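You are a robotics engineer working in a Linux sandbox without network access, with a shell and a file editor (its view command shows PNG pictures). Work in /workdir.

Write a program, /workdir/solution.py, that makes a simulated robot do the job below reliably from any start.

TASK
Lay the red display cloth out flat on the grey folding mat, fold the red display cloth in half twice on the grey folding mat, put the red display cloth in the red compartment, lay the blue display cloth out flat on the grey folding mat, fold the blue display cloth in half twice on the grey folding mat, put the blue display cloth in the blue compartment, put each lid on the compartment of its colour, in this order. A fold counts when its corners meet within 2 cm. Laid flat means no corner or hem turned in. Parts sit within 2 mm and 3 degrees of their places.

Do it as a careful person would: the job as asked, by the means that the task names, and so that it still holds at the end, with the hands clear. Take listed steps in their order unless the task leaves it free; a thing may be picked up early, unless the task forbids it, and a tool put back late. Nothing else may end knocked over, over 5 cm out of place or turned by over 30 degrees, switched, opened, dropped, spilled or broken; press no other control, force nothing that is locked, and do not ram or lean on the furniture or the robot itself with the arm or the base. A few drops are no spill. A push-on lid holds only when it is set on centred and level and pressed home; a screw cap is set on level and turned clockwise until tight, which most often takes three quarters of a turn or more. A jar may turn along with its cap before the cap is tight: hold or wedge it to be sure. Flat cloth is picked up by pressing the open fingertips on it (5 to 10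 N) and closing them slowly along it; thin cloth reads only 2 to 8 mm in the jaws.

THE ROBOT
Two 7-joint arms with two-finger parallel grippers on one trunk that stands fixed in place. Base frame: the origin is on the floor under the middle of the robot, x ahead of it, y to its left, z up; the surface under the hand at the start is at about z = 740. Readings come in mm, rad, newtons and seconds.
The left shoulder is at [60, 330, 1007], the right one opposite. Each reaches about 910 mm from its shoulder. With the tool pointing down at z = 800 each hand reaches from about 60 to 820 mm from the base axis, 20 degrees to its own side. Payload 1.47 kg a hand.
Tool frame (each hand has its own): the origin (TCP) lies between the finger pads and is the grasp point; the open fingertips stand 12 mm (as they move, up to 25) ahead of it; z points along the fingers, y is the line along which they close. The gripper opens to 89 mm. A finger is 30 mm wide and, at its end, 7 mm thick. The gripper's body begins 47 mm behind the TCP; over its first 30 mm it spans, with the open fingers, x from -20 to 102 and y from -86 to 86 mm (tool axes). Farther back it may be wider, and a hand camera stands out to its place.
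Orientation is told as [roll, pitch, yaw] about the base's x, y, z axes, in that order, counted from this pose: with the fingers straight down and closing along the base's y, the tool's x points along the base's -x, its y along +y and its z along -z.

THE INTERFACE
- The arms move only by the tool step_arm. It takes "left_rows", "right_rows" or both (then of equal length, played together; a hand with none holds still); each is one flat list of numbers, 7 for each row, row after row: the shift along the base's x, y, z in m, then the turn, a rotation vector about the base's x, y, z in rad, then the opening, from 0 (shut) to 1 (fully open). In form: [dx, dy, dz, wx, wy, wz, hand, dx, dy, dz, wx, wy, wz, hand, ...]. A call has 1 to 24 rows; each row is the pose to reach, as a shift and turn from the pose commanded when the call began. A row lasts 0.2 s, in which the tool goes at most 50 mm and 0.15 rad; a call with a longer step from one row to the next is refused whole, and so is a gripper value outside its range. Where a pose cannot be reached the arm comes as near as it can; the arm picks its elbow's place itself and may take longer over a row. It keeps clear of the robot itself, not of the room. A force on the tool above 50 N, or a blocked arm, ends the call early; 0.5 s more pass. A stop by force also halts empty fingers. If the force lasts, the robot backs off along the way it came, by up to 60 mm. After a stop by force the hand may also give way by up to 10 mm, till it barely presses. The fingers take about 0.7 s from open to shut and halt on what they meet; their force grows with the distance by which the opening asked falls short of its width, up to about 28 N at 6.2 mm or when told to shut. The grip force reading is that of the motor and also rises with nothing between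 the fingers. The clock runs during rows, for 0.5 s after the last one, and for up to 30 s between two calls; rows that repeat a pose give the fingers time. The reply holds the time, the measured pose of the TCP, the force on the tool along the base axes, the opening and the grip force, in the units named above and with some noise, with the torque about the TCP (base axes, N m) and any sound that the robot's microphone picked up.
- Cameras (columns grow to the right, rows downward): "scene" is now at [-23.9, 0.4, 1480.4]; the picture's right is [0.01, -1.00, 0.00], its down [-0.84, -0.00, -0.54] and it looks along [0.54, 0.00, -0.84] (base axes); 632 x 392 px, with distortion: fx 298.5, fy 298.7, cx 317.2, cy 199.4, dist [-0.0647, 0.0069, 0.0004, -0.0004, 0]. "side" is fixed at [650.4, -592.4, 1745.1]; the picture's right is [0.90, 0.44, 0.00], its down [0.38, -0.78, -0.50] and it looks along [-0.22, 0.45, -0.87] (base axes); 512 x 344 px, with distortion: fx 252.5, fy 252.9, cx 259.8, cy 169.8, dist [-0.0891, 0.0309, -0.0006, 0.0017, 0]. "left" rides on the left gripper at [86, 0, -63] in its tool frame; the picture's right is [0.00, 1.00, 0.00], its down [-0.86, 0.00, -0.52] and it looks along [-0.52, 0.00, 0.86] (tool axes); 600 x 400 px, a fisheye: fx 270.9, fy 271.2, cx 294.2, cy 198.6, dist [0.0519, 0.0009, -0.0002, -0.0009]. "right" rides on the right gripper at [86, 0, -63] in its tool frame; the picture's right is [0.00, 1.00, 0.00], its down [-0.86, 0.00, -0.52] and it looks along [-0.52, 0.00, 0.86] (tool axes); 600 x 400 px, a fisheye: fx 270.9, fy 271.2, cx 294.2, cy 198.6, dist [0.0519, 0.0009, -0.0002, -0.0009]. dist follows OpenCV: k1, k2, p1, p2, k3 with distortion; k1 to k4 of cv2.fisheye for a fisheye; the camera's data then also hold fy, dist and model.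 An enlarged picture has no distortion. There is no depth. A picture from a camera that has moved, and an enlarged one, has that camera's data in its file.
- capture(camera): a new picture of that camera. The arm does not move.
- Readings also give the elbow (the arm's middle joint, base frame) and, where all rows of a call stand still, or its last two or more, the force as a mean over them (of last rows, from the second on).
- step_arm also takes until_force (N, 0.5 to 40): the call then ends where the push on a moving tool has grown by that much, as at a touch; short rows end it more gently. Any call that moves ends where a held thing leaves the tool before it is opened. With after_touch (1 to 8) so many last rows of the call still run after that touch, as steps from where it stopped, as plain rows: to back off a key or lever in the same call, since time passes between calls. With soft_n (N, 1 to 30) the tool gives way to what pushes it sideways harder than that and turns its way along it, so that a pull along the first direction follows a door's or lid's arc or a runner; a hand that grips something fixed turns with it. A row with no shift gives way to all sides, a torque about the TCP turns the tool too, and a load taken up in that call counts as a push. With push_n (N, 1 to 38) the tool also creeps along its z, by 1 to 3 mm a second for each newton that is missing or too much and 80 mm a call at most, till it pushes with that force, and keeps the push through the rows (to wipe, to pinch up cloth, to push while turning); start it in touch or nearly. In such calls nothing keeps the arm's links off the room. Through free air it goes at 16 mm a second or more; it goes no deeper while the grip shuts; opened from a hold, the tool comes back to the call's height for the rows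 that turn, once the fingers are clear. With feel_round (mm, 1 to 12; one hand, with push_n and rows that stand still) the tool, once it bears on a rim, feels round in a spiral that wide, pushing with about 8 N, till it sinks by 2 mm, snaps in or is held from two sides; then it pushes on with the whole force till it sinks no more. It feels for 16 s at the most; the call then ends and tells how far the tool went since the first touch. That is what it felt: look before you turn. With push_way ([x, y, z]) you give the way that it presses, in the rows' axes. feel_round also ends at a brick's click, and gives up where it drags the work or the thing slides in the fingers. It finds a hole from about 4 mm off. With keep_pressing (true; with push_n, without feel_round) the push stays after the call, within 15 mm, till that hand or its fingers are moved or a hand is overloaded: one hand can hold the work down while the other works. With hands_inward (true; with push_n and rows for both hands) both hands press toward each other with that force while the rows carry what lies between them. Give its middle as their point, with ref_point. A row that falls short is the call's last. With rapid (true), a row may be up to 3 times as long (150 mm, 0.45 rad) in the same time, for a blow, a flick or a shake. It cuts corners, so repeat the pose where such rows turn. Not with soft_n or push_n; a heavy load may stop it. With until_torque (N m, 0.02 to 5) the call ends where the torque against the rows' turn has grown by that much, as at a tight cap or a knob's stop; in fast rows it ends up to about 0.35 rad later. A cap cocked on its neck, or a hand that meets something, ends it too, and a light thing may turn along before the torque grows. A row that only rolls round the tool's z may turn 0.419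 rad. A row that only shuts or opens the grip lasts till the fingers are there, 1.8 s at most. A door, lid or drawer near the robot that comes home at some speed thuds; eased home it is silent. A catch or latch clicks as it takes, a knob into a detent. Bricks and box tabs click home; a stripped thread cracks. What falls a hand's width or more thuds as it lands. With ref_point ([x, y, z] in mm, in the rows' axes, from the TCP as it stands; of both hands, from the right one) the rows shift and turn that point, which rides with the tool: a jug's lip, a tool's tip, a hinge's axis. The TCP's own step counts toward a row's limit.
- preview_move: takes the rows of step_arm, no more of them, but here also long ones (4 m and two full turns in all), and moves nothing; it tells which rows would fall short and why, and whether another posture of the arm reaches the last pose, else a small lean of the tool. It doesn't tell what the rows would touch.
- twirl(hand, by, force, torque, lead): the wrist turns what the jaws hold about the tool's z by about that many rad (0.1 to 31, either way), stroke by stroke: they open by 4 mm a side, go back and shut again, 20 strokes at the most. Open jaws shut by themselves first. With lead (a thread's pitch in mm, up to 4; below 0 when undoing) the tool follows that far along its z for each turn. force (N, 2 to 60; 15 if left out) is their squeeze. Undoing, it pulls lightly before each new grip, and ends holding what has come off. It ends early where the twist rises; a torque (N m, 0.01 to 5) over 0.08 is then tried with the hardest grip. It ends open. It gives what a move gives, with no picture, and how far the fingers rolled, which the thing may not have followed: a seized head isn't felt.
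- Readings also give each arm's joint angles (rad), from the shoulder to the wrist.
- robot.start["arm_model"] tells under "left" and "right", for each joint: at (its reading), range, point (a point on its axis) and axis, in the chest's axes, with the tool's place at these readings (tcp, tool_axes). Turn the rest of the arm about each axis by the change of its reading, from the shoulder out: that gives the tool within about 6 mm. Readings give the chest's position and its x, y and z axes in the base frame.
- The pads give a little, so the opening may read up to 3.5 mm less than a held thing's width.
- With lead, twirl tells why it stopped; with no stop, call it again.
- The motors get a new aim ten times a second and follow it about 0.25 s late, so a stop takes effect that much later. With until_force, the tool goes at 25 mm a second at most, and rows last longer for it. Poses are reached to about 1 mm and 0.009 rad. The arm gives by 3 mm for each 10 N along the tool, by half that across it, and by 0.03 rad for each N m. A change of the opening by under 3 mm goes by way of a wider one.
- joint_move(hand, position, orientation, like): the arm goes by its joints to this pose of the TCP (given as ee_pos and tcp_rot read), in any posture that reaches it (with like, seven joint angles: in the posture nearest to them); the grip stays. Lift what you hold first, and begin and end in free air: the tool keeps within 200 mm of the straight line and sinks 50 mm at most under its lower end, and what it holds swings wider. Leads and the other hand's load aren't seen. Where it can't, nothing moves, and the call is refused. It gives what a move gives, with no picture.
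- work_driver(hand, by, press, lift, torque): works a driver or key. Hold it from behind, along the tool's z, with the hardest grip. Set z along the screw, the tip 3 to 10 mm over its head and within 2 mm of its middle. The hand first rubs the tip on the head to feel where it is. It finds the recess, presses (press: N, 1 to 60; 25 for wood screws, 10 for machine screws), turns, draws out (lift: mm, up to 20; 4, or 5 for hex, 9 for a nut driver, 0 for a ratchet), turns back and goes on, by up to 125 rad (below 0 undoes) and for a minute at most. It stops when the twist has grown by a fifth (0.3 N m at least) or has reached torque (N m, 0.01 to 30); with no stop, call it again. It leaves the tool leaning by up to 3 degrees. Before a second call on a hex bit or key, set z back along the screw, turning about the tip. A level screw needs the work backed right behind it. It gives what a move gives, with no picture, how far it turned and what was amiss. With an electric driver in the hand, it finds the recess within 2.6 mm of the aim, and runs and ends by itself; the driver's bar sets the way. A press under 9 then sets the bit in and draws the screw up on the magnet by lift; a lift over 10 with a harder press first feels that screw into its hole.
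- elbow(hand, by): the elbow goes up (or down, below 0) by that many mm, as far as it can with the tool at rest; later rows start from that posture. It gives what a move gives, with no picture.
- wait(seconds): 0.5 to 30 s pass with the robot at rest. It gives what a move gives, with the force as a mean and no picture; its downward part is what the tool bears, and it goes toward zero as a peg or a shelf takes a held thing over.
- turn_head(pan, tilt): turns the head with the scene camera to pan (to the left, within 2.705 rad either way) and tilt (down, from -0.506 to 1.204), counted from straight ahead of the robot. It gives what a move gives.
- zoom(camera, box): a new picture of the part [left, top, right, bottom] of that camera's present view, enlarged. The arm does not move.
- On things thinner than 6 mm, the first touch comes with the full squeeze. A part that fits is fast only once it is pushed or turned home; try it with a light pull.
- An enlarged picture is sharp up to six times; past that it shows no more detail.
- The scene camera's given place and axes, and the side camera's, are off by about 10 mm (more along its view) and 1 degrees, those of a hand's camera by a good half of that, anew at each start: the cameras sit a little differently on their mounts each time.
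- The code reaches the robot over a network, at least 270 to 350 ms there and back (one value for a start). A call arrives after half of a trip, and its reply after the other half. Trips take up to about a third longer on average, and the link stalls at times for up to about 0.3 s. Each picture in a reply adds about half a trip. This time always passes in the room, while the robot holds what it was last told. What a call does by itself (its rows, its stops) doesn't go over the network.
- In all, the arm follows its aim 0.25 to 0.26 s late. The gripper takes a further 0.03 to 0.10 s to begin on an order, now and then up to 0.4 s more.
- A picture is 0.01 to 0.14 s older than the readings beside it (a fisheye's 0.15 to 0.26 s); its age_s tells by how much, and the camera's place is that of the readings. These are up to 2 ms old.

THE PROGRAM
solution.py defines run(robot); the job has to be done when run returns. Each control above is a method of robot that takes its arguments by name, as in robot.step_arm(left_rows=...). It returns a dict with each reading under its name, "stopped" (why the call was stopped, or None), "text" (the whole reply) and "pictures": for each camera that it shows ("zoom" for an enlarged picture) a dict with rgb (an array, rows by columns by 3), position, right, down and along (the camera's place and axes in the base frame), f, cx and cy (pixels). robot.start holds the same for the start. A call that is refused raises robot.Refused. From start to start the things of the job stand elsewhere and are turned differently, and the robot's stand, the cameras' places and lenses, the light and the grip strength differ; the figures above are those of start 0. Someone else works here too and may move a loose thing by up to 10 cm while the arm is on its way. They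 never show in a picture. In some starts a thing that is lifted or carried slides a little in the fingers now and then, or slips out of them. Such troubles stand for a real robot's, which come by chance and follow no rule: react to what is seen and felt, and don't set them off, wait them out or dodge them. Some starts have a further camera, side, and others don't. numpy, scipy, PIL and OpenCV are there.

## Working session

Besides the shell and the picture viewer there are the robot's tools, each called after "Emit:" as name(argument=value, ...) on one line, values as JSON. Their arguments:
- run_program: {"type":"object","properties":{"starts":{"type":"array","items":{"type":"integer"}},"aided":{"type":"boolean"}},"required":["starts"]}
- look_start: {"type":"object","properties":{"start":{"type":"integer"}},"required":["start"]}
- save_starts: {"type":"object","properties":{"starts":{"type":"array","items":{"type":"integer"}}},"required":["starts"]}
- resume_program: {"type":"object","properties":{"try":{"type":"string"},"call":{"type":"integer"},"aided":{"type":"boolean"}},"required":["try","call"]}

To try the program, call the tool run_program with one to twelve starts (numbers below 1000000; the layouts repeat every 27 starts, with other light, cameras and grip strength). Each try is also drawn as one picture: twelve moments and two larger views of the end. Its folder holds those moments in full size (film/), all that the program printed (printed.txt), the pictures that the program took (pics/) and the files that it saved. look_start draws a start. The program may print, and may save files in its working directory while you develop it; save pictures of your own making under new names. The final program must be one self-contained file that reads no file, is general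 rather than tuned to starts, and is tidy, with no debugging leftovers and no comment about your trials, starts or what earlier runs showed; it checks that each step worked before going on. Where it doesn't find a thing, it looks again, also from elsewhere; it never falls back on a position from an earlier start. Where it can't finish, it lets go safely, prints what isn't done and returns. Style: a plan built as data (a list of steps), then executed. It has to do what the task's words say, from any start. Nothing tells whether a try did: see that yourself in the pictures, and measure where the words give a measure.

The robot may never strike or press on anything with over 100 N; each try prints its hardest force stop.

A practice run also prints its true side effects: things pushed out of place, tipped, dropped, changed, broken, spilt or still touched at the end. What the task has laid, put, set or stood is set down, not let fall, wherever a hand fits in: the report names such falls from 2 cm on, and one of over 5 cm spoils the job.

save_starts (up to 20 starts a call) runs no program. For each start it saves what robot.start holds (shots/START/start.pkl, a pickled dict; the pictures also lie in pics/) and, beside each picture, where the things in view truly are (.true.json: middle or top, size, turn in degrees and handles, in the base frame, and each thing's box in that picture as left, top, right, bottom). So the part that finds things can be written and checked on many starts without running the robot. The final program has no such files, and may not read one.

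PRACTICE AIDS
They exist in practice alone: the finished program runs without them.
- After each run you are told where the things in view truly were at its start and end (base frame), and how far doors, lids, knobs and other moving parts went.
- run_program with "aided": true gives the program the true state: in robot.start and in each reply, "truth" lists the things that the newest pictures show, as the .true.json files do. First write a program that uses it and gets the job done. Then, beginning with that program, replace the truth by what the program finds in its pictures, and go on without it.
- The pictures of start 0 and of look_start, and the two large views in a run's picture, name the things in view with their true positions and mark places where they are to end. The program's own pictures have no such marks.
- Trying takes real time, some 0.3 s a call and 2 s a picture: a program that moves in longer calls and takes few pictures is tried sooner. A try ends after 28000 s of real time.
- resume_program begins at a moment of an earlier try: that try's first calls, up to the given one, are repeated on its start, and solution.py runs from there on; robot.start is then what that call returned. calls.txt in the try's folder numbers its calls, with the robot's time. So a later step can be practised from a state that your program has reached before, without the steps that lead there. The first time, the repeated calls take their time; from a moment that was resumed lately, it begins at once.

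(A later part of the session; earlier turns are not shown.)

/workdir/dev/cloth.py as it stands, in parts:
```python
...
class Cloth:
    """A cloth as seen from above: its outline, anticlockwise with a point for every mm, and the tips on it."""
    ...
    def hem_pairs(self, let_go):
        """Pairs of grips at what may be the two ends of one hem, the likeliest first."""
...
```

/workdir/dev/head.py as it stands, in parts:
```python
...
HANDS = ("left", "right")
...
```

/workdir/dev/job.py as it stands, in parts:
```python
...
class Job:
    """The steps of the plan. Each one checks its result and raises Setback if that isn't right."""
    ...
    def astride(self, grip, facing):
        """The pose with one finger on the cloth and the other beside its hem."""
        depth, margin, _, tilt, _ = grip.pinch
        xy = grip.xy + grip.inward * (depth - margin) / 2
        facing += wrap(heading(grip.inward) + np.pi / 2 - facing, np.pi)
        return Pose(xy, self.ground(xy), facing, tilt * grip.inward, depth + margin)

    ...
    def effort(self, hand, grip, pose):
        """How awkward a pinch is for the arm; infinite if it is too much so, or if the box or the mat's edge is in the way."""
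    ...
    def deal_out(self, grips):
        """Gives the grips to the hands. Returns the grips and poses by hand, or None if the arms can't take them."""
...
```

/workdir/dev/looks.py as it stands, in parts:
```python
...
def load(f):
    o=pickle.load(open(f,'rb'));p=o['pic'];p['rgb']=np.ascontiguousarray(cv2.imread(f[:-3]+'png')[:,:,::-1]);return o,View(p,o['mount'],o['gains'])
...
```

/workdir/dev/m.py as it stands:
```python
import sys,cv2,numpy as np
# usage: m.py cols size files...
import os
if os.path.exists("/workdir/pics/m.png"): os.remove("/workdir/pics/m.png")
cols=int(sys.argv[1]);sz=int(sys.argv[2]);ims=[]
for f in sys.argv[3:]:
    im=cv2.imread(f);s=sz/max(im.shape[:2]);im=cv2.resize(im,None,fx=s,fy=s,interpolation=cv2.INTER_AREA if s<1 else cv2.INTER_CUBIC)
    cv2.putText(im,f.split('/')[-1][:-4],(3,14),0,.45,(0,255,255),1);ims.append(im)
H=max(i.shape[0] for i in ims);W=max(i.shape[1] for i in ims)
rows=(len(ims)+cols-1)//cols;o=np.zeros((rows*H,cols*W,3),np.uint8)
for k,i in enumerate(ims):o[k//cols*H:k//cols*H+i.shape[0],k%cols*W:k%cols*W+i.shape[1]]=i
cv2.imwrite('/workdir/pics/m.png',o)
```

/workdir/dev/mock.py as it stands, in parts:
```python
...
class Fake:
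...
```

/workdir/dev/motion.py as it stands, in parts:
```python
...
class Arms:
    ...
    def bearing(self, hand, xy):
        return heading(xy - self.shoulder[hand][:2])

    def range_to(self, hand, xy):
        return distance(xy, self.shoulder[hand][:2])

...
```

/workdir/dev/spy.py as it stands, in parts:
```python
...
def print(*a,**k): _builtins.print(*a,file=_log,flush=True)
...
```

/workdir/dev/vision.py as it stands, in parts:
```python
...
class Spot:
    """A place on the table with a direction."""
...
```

View /workdir/pics/m.png

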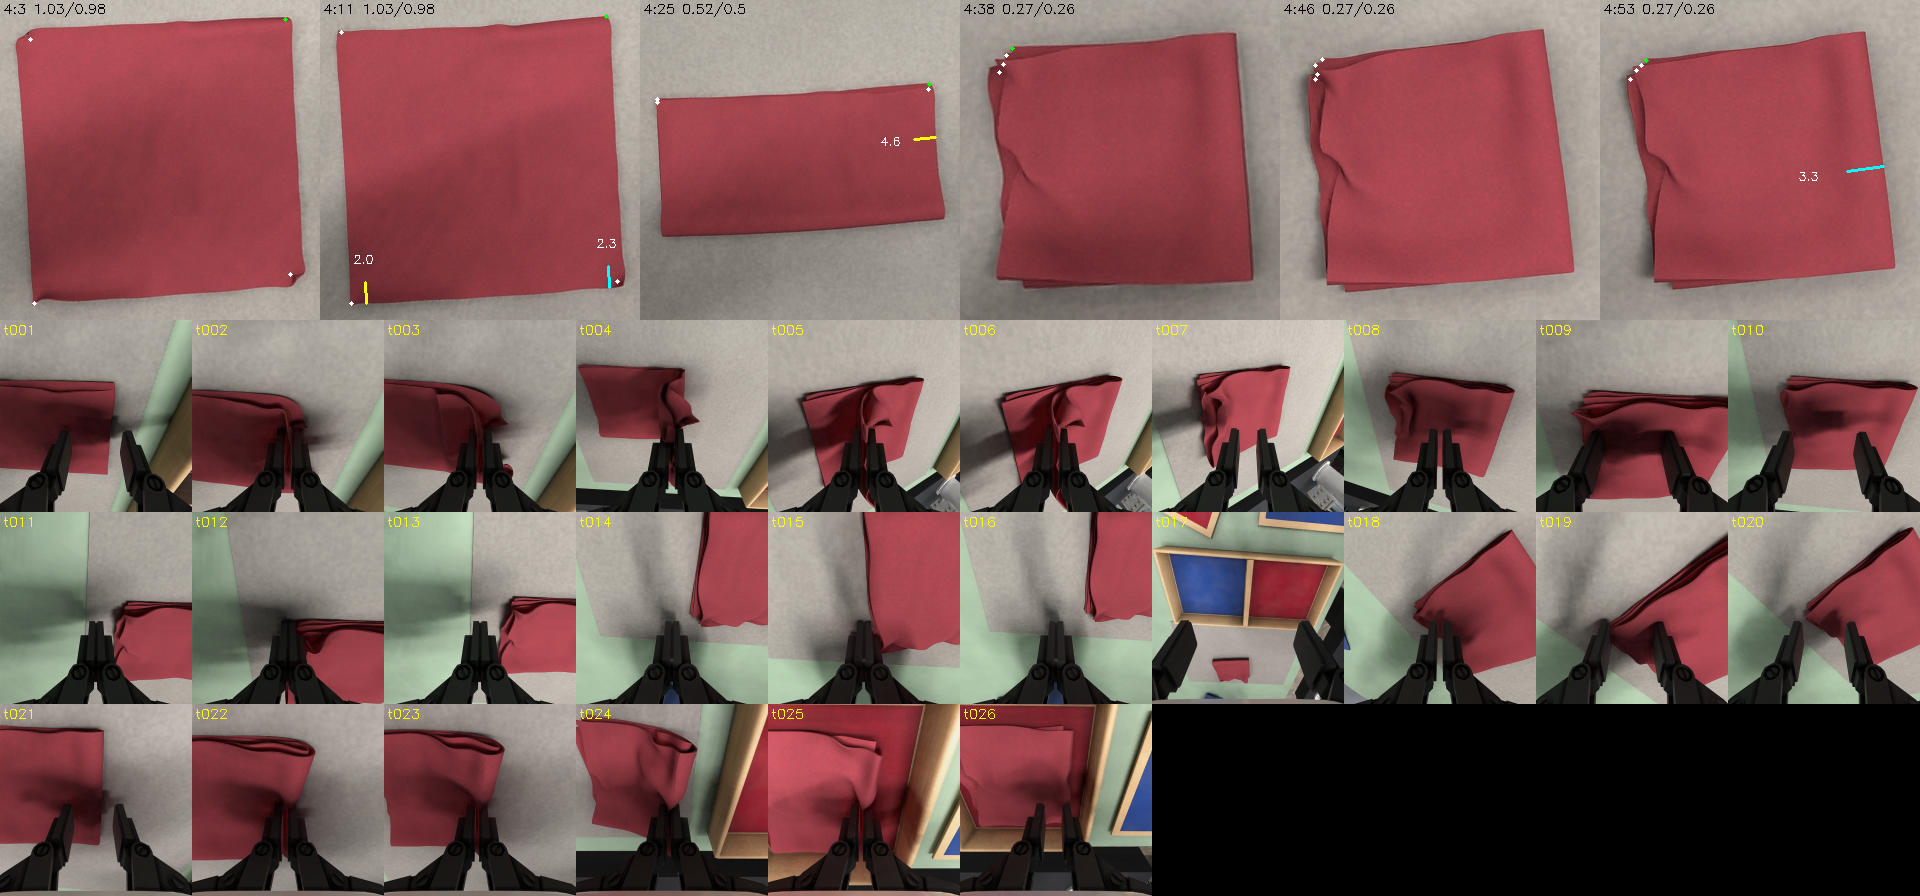

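```bash
cd /workdir; PACK=1 python3 dev/looks.py 192 10 runs/026_start{36:0-70,37:0-100,38:0-85,39:0-90,40:0-90,42,43:0-125,44:0-90,45} && python3 -c "import cv2;print(cv2.imread('pics/m.png').shape)"
```

```text
(1728, 1920, 3)
```

View /workdir/pics/m.png

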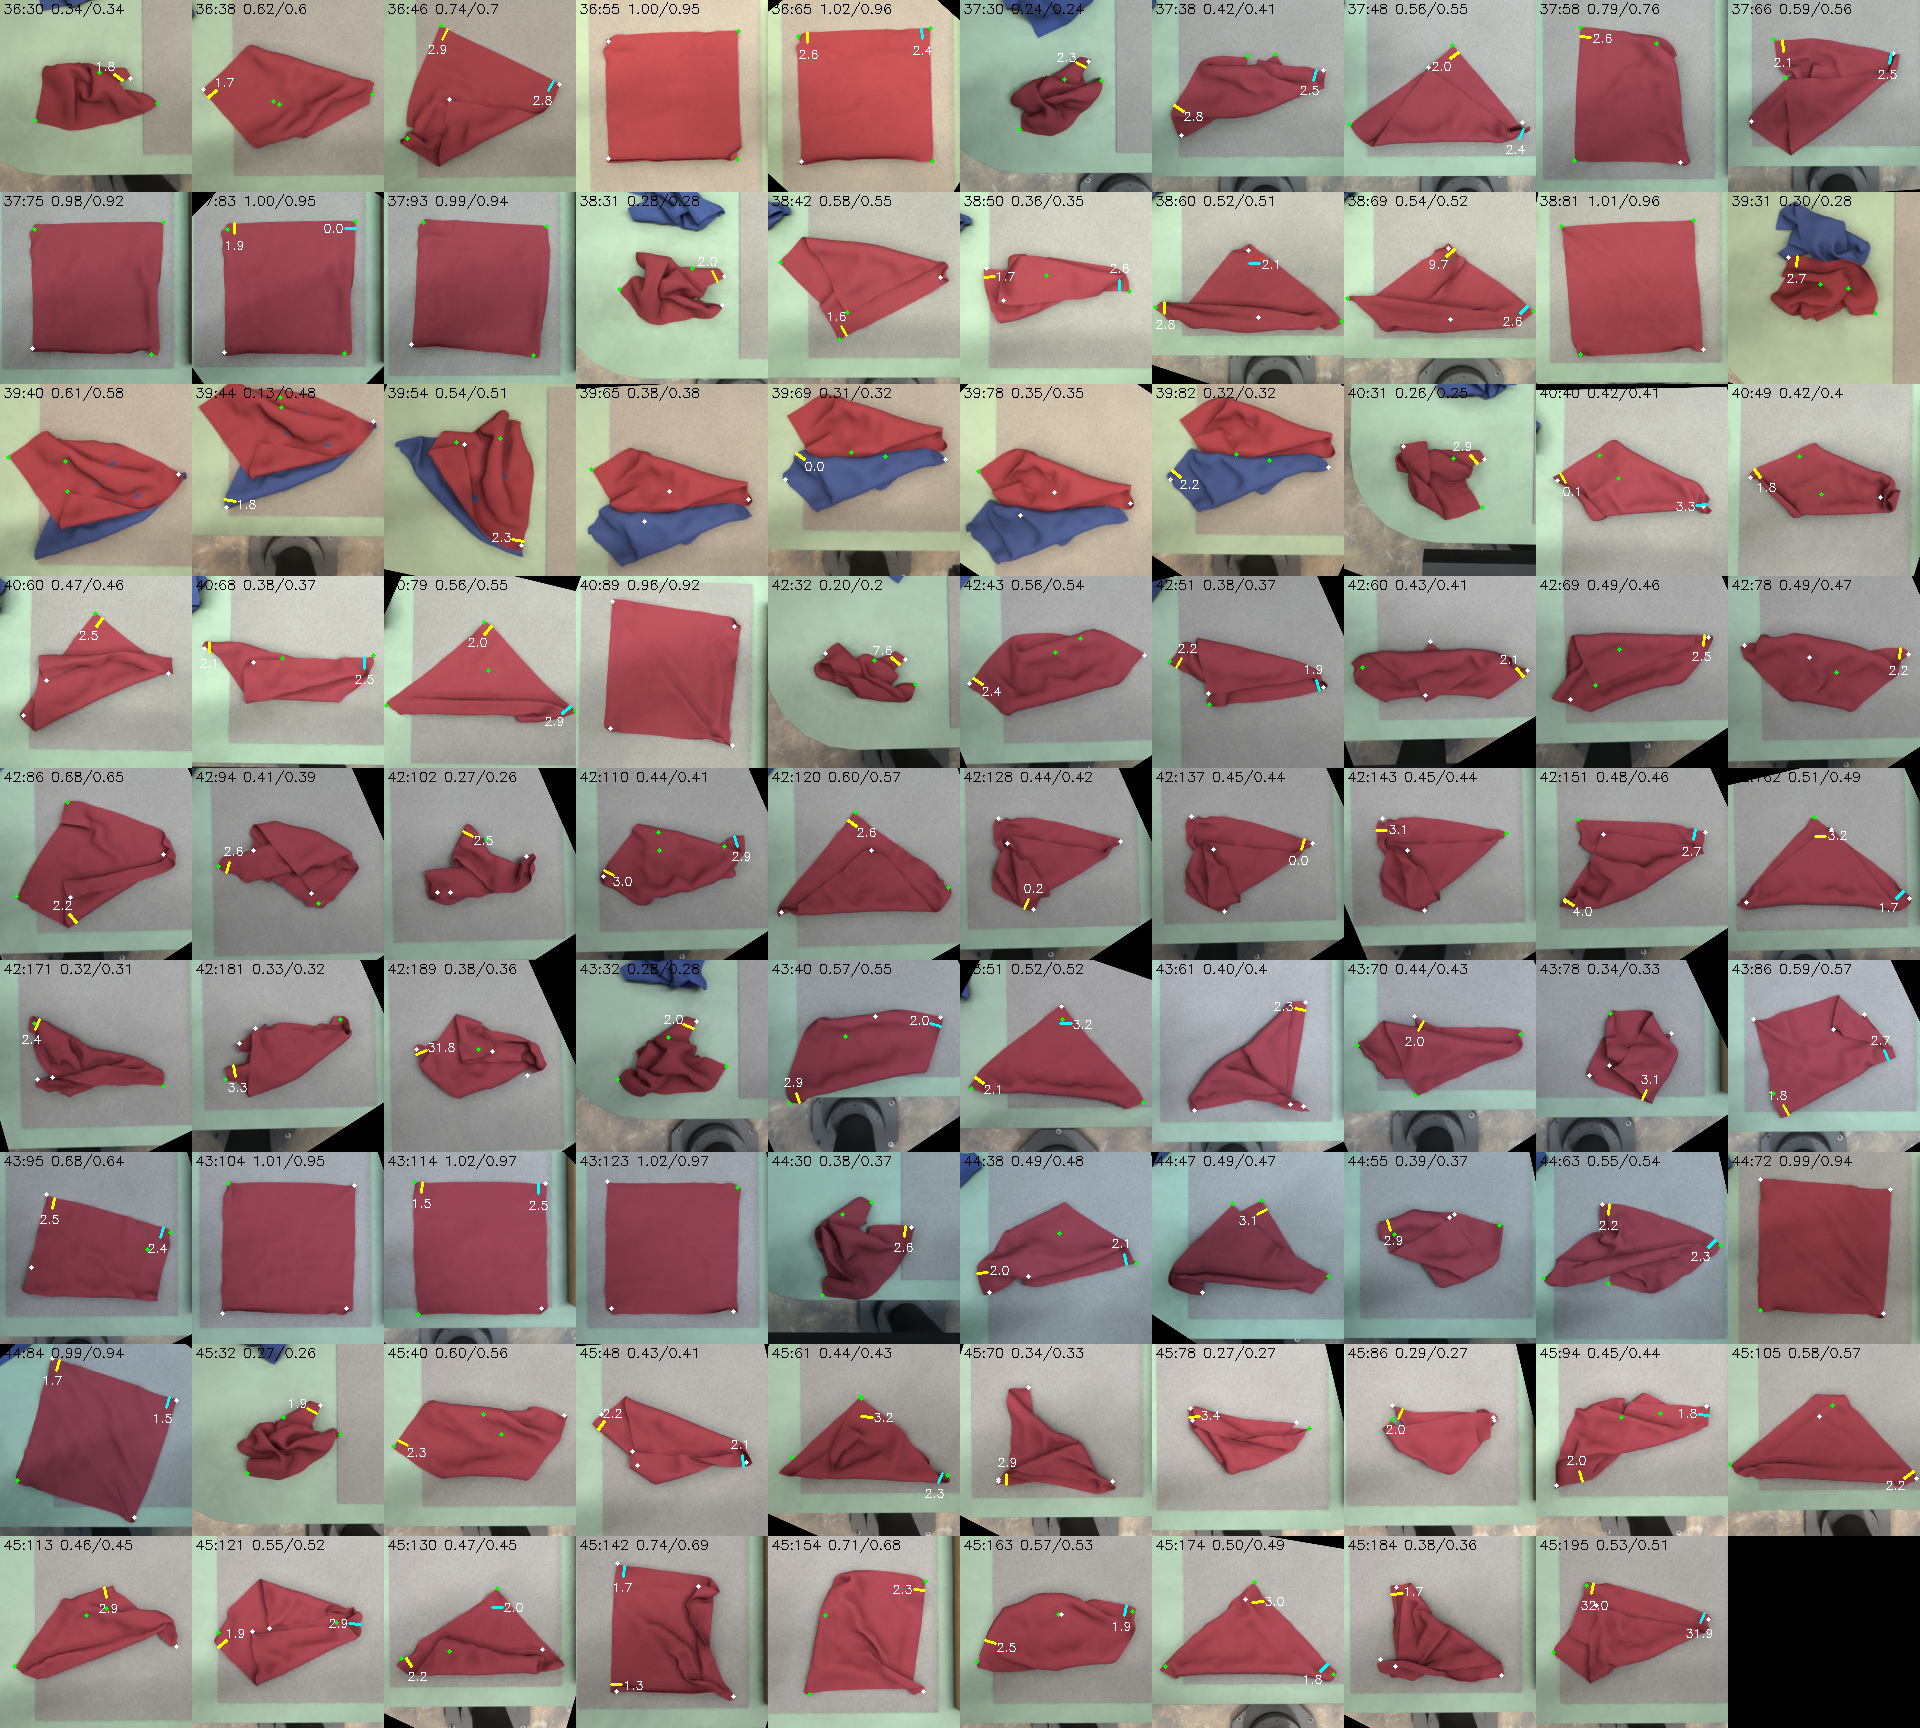

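```bash
cd /workdir; cat > dev/why.py <<'E'
import sys
sys.argv,args=sys.argv[:1],sys.argv[1:]
src=open('/workdir/dev/mock.py').read().split("if __name__")[0];exec(src)
np.set_printoptions(precision=1,suppress=True,linewidth=200)
for a in args:
    d,n=a.split(':');n=int(n);d='/workdir/runs/'+d
    L=[l for l in pickle.load(open(d+'/looks.pkl','rb')) if l['n']==n][0];o=pickle.load(open(d+'/p%03d.pkl'%n,'rb'))
    j=Job(Fake(0));j.mat=Spot(*o['mat']);j.box=Spot(*o['box']);c=Cloth(L['outline'])
    print(a,'mat',j.mat.xy.round(),'tips',[(*t.xy.astype(int).tolist(),int(t.angle),int(t.bluntness)) for t in c.tips])
    for g in c.hem_pairs([])[:4]:
        why=[]
        for x in g:
            s=''
            for h in HANDS:
                p=j.astride(x,j.arms.bearing(h,x.xy));s+=h[0]+'%.1f/%d '%(j.effort(h,x,p),j.arms.range_to(h,p.xy))
            why.append('%s %s'%(x.xy.round(),s))
        print('   ',why,bool(j.deal_out(g)))
E
python3 dev/why.py 026_start{37:58,42:120,44:47,45:105,45:154,42:86}; sed -n '/^class Spot/,/^class Edges/p' dev/vision.py
```

```text
026_start37:58 mat [639.  85.] tips [(683, -5, 140, 168), (729, 176, 90, 116), (475, 187, 92, 108), (469, -30, 68, 156)]
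    ['[715. 178.] l0.0/673 rinf/823 ', '[490. 188.] l0.0/455 r0.0/666 '] False
    ['[715. 178.] l0.0/673 rinf/823 ', '[474. 173.] l0.0/450 r0.0/656 '] False
    ['[731. 161.] l0.6/684 rinf/825 ', '[490. 188.] l0.0/455 r0.0/666 '] False
    ['[474. 173.] l0.0/450 r0.0/656 ', '[468. -17.] l0.0/541 r0.0/520 '] True
026_start42:120 mat [ 491. -113.] tips [(397, -246, 107, 168), (543, -60, 85, 118), (347, 84, 63, 102), (354, -220, 127, 162)]
    ['[532. -51.] l0.0/606 r0.0/541 ', '[362.  85.] linf/391 rinf/505 '] False
    ['[532. -51.] l0.0/606 r0.0/541 ', '[352.  71.] linf/395 rinf/500 '] False
    ['[535. -73.] l0.0/614 r0.0/537 ', '[362.  85.] linf/391 rinf/505 '] False
026_start44:47 mat [489. -14.] tips [(372, -119, 70, 128), (514, 10, 95, 131), (508, 66, 121, 114), (357, 187, 100, 161), (336, 128, 105, 123), (338, -86, 115, 135)]
026_start45:105 mat [539.  86.] tips [(520, 85, 122, 148), (522, 142, 135, 151), (386, 304, 79, 113), (345, -18, 140, 160), (360, -54, 77, 105)]
026_start45:154 mat [539.  86.] tips [(383, -53, 41, 121), (593, -52, 107, 140), (602, 116, 127, 166), (377, 177, 65, 137), (374, -32, 115, 136)]
    ['[378. 164.] l0.0/364 r0.0/593 ', '[377. -41.] l0.0/493 r0.0/435 '] True
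    ['[378. 164.] l0.0/364 r0.0/593 ', '[393. -43.] l0.0/492 r0.0/437 '] True
    ['[392. 175.] l0.0/368 r0.0/597 ', '[377. -41.] l0.0/493 r0.0/435 '] True
026_start42:86 mat [ 491. -113.] tips [(537, -5, 103, 142), (352, 87, 96, 123), (297, -10, 112, 133), (417, -214, 112, 151)]
    ['[524.  -1.] l0.0/572 r0.0/562 ', '[367.  82.] linf/396 rinf/506 '] False
    ['[524.  -1.] l0.0/572 r0.0/562 ', '[345.  74.] linf/390 rinf/495 '] False
    ['[541. -20.] l0.0/588 r0.0/565 ', '[367.  82.] linf/396 rinf/506 '] False
class Spot:
    """A place on the table with a direction."""

    def __init__(self, x, y, yaw):
        self.xy, self.yaw = np.array([x, y], float), float(yaw)
        self.axes = np.array([towards(yaw), across(towards(yaw))])

    def at(self, local):
        return self.xy + np.asarray(local, float) @ self.axes

    def local(self, xy):
        return (xy - self.xy) @ self.axes.T

    def numbers(self):
        return np.array([*self.xy, self.yaw])


def ring(xy, radius, z=TABLE_Z):
    return np.array([[*(xy + radius * towards(angle)), z] for angle in np.arange(12) * np.pi / 6])


def lifted(xy, z):
    xy = np.asarray(xy, float)
    return np.concatenate([xy, np.broadcast_to(z, xy.shape[:-1])[..., None]], axis=-1)


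class View:
    """A picture with its camera. mount corrects the camera's place (a shift and a turn), gains its colour cast."""

    def __init__(self, picture, mount=np.zeros(6), gains=np.ones(3)):
        self.picture, self.gains = picture, gains
        axes = np.array([picture["right"], picture["down"], picture["along"]])
        self.position = picture["position"] + mount[:3] @ axes
        self.axes = Rotation.from_rotvec(mount[3:]).as_matrix() @ axes
        self.focal = np.array([picture["f"], picture.get("fy", picture["f"])])
        self.centre = np.array([picture["cx"], picture["cy"]])
        self.fisheye = picture.get("model") == "fisheye"
        self.distortion = np.array(picture.get("dist", np.zeros(5)), float)

    def pixels(self, points):
        seen = (points - self.position) @ self.axes.T
        flat = seen[..., :2] / np.maximum(seen[..., 2:], 1.0)
        radius = np.linalg.norm(flat, axis=-1, keepdims=True) + 1e-9
        if self.fisheye:
            angle = np.arctan(radius)
            bent = flat / radius * angle * np.polyval([*self.distortion[::-1], 1], angle ** 2)
        else:
            k1, k2, p1, p2, k3 = self.distortion
            square = np.minimum(radius, 1.6) ** 2
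            bent = flat * (np.polyval([k3, k2, k1, 1], square) + 2 * flat @ [[p2], [p1]]) + square * [p2, p1]
        return bent * self.focal + self.centre

    def colours(self, points):
        """The colours seen at a grid of points; black outside the picture."""
        pixels = np.clip(self.pixels(points), -9, 9999).astype(np.float32)
        return Colours(cv2.remap(self.picture["rgb"].astype(np.float32), pixels, None, cv2.INTER_LINEAR) * self.gains)

    def relative_to(self, middle, turn):
        """The same view, told in the frame of a thing that stands at the middle with that turn."""
        view = copy(self)
        view.position, view.axes = turn.inv().apply(self.position - middle), turn.inv().apply(self.axes)
        return view

    def rays(self, points):
        return (points - self.position) @ self.axes.T

    def hits(self, rays, z):
        """Where rays given in the camera's axes meet the level z."""
        ways = rays @ self.axes
        return self.position[:2] + ways[:, :2] * ((z - self.position[2]) / ways[:, 2])[:, None]


class Colours:
    """Colour ratios, which hardly depend on the light, and the materials they stand for."""

    def __init__(self, rgb):
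        red, green, blue = np.moveaxis(np.log(rgb + 4), -1, 0)
        self.rgb = rgb
        self.lit = rgb.max(axis=-1) > 28
        self.greenness = green - (red + blue) / 2
        self.warmth = red - green
        self.tint = {"red": red - green, "blue": blue - red}
        self.shows = {"red": self.lit & (red - green > 0.36) & (blue - green > -0.08),
                      "blue": self.lit & (blue - red > 0.32) & (blue - green > 0.16)}
        self.wood = self.lit & (red - green > -0.06) & (blue - green < -0.05) & (red - blue > 0.06)
        self.table = self.lit & (self.greenness > 0.07) & (red - green < -0.02) & (blue - green < 0.0)
        self.grey = self.lit & ~self.table & (np.abs(red - green) < 0.17) & (np.abs(blue - green) < 0.17)


class TopView:
    """A view redrawn from straight above, true to scale at the level z."""

    def __init__(self, view, middle, half, z, grain):
        steps = np.arange(-half, half, grain)
        self.grain = grain
        self.xy = np.stack(np.meshgrid(middle[0] + steps, middle[1] + steps), axis=-1)
        self.colours = view.colours(lifted(self.xy, z))

    def disc(self, radius):
        return cv2.getStructuringElement(cv2.MORPH_ELLIPSE, (2 * max(round(radius / self.grain), 1) + 1,) * 2)

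    def patches(self, colour, least_area=4000):
        """The patches of a colour, each as its outline and the mask of a band round it."""
        mask = cv2.medianBlur(self.colours.shows[colour].astype(np.uint8), 3)
        for contour in cv2.findContours(mask, cv2.RETR_EXTERNAL, cv2.CHAIN_APPROX_NONE)[0]:
            if cv2.contourArea(contour) * self.grain ** 2 >= least_area:
                filled = cv2.drawContours(np.zeros_like(mask), [contour], 0, 1, cv2.FILLED)
                band = cv2.dilate(filled, self.disc(10)) > cv2.dilate(filled, self.disc(3))
                yield self.xy[contour[::-1, 0, 1], contour[::-1, 0, 0]], band


def enclosing(outline):
    """The smallest rectangle round the points: its spot and its sides."""
    middle, sides, degrees = cv2.minAreaRect(outline.astype(np.float32))
    return Spot(*middle, np.radians(degrees)), np.array(sides)


class Edges:
```

```bash
cd /workdir; grep -nE "^(Could|Trying|Done)|CLOTH" runs/026_start47/log.txt | sed -n 8,30p | cut -c1-190; grep -B12 -m1 "not to be seen" runs/026_start47/log.txt | cut -c1-120;  grep -B3 -m1 "not to be seen" runs/026_start37/log.txt | cut -c1-120
```

```text
90:   CLOTH red spread 1.04 sides [257. 256. 257. 259.] cut [2. 3. 2. 6.] TRUE 0.98 755.0 [[356, -102, 754], [354, 151, 755], [599, 157, 743], [604, -94, 750]]
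91:Done: lay the red cloth out flat on the mat.
109:   CLOTH red spread 0.52 sides [129. 260. 127. 260.] cut [1. 3. 3. 2.] TRUE 0.52 752.0 [[580, -86, 747], [574, 170, 745], [574, 171, 743], [581, -85, 746]]
110:Done: fold the red cloth in half.
126:   CLOTH red spread 0.29 sides [136. 143. 131. 135.] cut [8. 8. 3. 4.] TRUE 0.28 761.0 [[582, -87, 745], [581, -98, 758], [588, -78, 761], [584, -82, 745]]
127:Done: fold the red cloth in half again.
139:   CLOTH red spread 0.30 sides [129. 173. 129. 144.] cut [ 3. 12.  5. 14.] TRUE 0.29 767.0 [[560, -72, 743], [568, -77, 759], [580, -56, 759], [544, -6, 743]]
140:Could not put the red cloth in the red compartment: trial.
146:   CLOTH red spread 0.30 sides [128. 172. 129. 144.] cut [ 3. 12.  6. 14.] TRUE 0.29 767.0 [[560, -72, 743], [568, -77, 759], [580, -56, 759], [544, -6, 743]]
155:   CLOTH red spread 0.35 sides [132. 186. 114. 228.] cut [19. 13.  4. 31.] TRUE 0.33 775.0 [[374, 162, 744], [447, 45, 751], [454, 48, 743], [351, 140, 748]]
164:   CLOTH red spread 0.31 sides [146. 135. 176. 177.] cut [ 7. 33. 20.  9.] TRUE 0.3 804.0 [[439, -88, 753], [561, 94, 745], [559, 94, 743], [394, 72, 743]]
174:   CLOTH red spread 0.54 sides [ 23. 301. 114. 339.] cut [ 2. 15. 16. 19.] TRUE 0.51 769.0 [[427, 115, 743], [465, -63, 743], [390, 132, 750], [439, 266, 741]]
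183:   CLOTH red spread 0.56 sides [321.  33. 215. 240.] cut [2. 3. 8. 7.] TRUE 0.53 771.0 [[373, 148, 749], [555, 228, 750], [424, 141, 770], [442, -65, 754]]
193:   CLOTH red spread 0.98 sides [255. 257. 244. 242.] cut [5. 3. 8. 1.] TRUE 0.92 761.0 [[368, 151, 749], [598, 141, 752], [600, -108, 744], [355, -75, 759]]
208:Could not lay the red cloth out flat on the mat: the red cloth is not to be seen as a whole.
220:Could not lay the red cloth out flat on the mat: the red cloth is not to be seen as a whole.
232:Could not lay the red cloth out flat on the mat: the red cloth is not to be seen as a whole.
244:Could not lay the red cloth out flat on the mat: the red cloth is not to be seen as a whole.
#164 stroke<smooth_corners  r998 t469.0 | L n2 [584.9,122.2,799.0] F[0,0,0] w39.9 g0 j-0.3,0.2,0.8,2.6 | R n2 [580.8,-89
#165 stroke<smooth_corners  r1000 t474.0 | L n20 [399.9,110.0,798.9] F[0,0,0] w4.3 g0 j-0.1,-0.0,0.7,1.3 | R n20 [388.6,
#166 stroke<smooth_corners  r1008 t478.8 | L n17 [385.0,127.5,767.7] F[-1,-1,7] w40.1 g1 j-0.1,0.0,0.4,1.3 | R n17 [373.
#167 stroke<smooth_corners  r1011 t480.0 | L n2 [383.8,127.3,800.1] F[0,0,0] w39.7 g0 j-0.1,-0.0,0.6,1.3 | R n2 [370.9,-
#168 look_down<see_cloth  r1016 t483.8 | L n11 [433.2,-22.4,1065.0] F[0,0,-1] w88.5 g0 j0.2,-0.3,1.4,1.7 | R n11 [481.5,
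#169 look_down<see_cloth zoom['left'] r1017 t
#170 look_down<see_cloth  r1019 t487.9 | L n10 [436.8,327.2,952.2] F[-1,-1,0] w88.5 g0 j-0.4,-0.1,1.1,0.9 | R n10 [395.6
#171 look_down<see_cloth zoom['right'] r1020 t
#172 look_down<see_cloth  r1021 t490.4 | L n2 [425.2,280.6,953.8] F[0,0,0] w88.5 g0 j-0.4,-0.1,1.1,1.0 | R n2 [383.2,-71
#173 look_down<see_cloth zoom['right'] r1023 t
#174 look_down<see_cloth  r1024 t492.0 | L n1 [425.4,278.0,953.8] F[0,0,1] w88.5 g0 j-0.4,-0.1,1.1,1.0 | R n1 [383.3,-74
#175 look_down<see_cloth zoom['right'] r1025 t
Could not lay the red cloth out flat on the mat: the red cloth is not to be seen as a whole.
#218 head_views<overviews capture['scene'] r1296 t
#219 look_down<see_cloth  r1298 t623.6 | L n7 [478.1,199.7,953.3] F[0,0,0] w88.9 g0 j0.2,0.0,1.1,0.2 | R n7 [702.4,-274.
#220 look_down<see_cloth zoom['right'] r1299 t
Could not lay the blue cloth out flat on the mat: the blue cloth is not to be seen as a whole.
```

```bash
cd /workdir; python3 dev/m.py 4 400 runs/026_start47/p{169,171}.png runs/026_start37/p{218,220}.png; sed -n '/^def find_box/,/^def find_cloth/p' dev/vision.py | head -40
```

```text
def find_box(view, near):
    top = TopView(view, near, 520, BOX_FLOOR + 15, 2)
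    options = []
    for red, blue in product(*(framed_squares(top, colour) for colour in COLOURS)):
        if abs(np.linalg.norm(blue.xy - red.xy) - BOX_SIZE[0] / 2) < 40:
            options.append(BOX.fit(view, Spot(*(red.xy + blue.xy) / 2, heading(blue.xy - red.xy)), (28, 14, 7, 3)))
    return max(options, key=lambda option: option[1], default=(None, 0.0))


class Lid:
    """A lid in space: the middle of its top and its turn."""

    def __init__(self, colour, middle, turn, seen=0.0):
        self.colour, self.middle, self.turn, self.seen = colour, middle, turn, seen
        self.xy, self.z, self.yaw = middle[:2], middle[2], heading(turn.apply([1, 0, 0]))
        self.tilt = np.arccos(min(turn.apply([0, 0, 1])[2], 1.0))

    @staticmethod
    def level(colour, spot, z):
        return Lid(colour, lifted(spot.xy, z), Rotation.from_euler("z", spot.yaw))

    def moved(self, shift, turn):
        return Lid(self.colour, self.middle + shift, turn * self.turn, self.seen)

    def fit(self, view, reaches=(12, 7, 4, 3)):
        """The lid as the view shows it, going by the edge of its coloured inlay."""
        lid, origin = self, Spot(0, 0, 0)

        def misses(change):
            return edges.misses(origin, view.relative_to(lid.middle + change[:3], Rotation.from_rotvec(change[3:]) * lid.turn))

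        for reach in reaches:
            edges = Edges(view.relative_to(lid.middle, lid.turn), origin, lid_inlay(self.colour), reach)
            if len(edges.z) < 12:
                return Lid(self.colour, self.middle, self.turn)
            spread = np.repeat([30.0, 0.3], 3)
            change = least_squares(lambda v: np.r_[misses(v), v / spread], np.zeros(6),
                                   loss="cauchy", f_scale=reach / 5, x_scale=spread, max_nfev=30).x
            seen = np.sum(np.abs(misses(change)) < 1.5) / edges.tried
            lid = Lid(self.colour, lid.middle + change[:3], Rotation.from_rotvec(change[3:]) * lid.turn, seen)
```

View /workdir/pics/m.png

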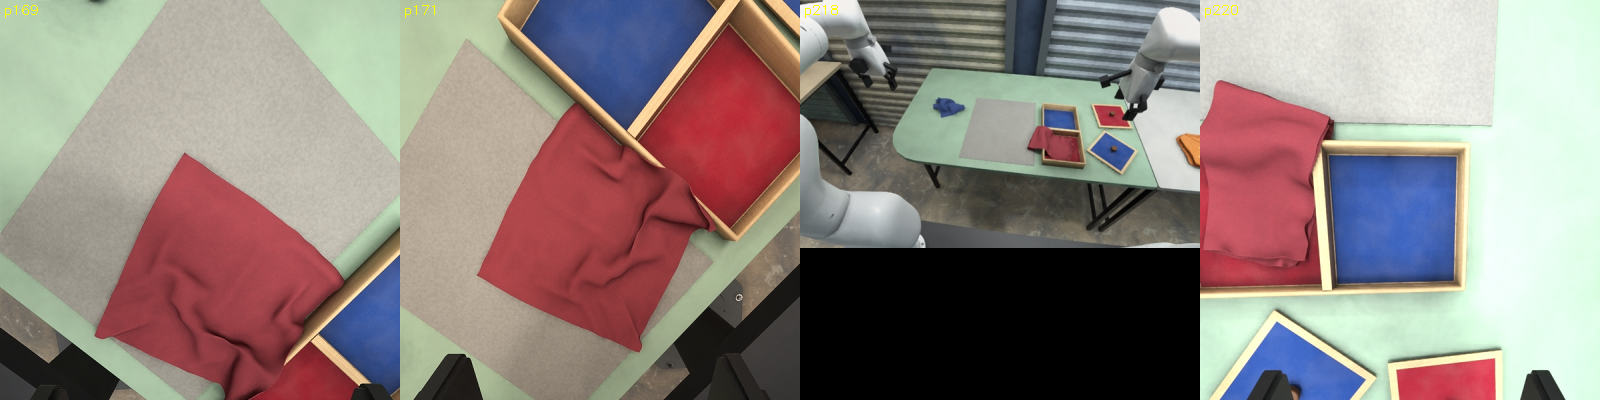

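```bash
cd /workdir; sed -n '/^class Block/,/^def find_box/p' dev/vision.py
```

```text
class Block:
    """An upright rectangular thing, and the colour measure that rises on crossing its outline outward."""

    def __init__(self, size, foot, top, outward_rise, contrast):
        self.size, self.foot, self.top = np.array(size, float), foot, top
        self.outward_rise, self.contrast = outward_rise, contrast

    def sides(self):
        for normal in np.array([[1.0, 0], [0, 1], [-1, 0], [0, -1]]):
            half = abs(across(normal) @ self.size) / 2 - 12
            yield normal, abs(normal @ self.size) / 2, np.linspace(-half, half, int(half / 5))

    def fit(self, view, spot, reaches=(20, 8, 3)):
        """The spot that suits the view best, and the share of the outline that is seen there."""
        for reach in reaches:
            edges = Edges(view, spot, self, reach)
            if len(edges.z) < 12:
                return spot, 0.0
            first = np.array([*spot.numbers(), 0.0])
            best = least_squares(lambda v: np.r_[edges.misses(Spot(*v[:3])) - v[3], (v - first) * [.01, .01, 1, .5]],
                                 first, loss="cauchy", f_scale=reach / 5, x_scale=[1, 1, 0.01, 1]).x
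            spot = Spot(*best[:3])
        return spot, np.sum(np.abs(edges.misses(spot) - np.clip(best[3], -1.5, 1.5)) < 1.5) / edges.tried


MAT = Block(MAT_SIZE, MAT_Z, MAT_Z, lambda colours: colours.greenness.clip(-0.05, 0.25), 0.04)
BOX = Block(BOX_SIZE, TABLE_Z, BOX_TOP, lambda colours: -colours.warmth.clip(-0.25, 0.3), 0.08)


def lid_inlay(colour):
    return Block((INLAY_SIDE, INLAY_SIDE), 0, 0, lambda colours: -colours.tint[colour], 0.3)


def find_mat(view):
    """The grey rectangle that has green table all round it."""
    top = TopView(view, (600, 0), 700, MAT_Z, 5)
    table = top.colours.table.astype(np.float32)
    grey = top.colours.grey.astype(np.float32)
    cells = np.stack(np.meshgrid(*[np.arange(-300, 301, top.grain)] * 2), axis=-1)
    options = []
    for yaw in np.radians(np.arange(-42, 43, 6)):
        beyond = (np.abs(Spot(0, 0, yaw).local(cells)) - MAT.size / 2).max(axis=-1)
        inside, border = ((beyond > -40) & (beyond < 0)).astype(np.float32), ((beyond > 0) & (beyond < 25)).astype(np.float32)
        score = cv2.filter2D(grey, -1, inside / inside.sum()) * cv2.filter2D(table, -1, border / border.sum())
        options.append((score.max(), *top.xy.reshape(-1, 2)[score.argmax()], yaw))
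    spot, seen = MAT.fit(view, Spot(*max(options)[1:]), (25, 12))
    return spot if max(options)[0] > 0.3 else None


def framed_squares(top, colour):
    """The spots of the patches that have wood round them: lids and compartments."""
    for outline, band in top.patches(colour):
        spot, sides = enclosing(outline)
        if top.colours.wood[band].mean() > 0.35 and 70 < sides.min() and sides.max() < 230:
            yield spot


def find_box(view, near):
```

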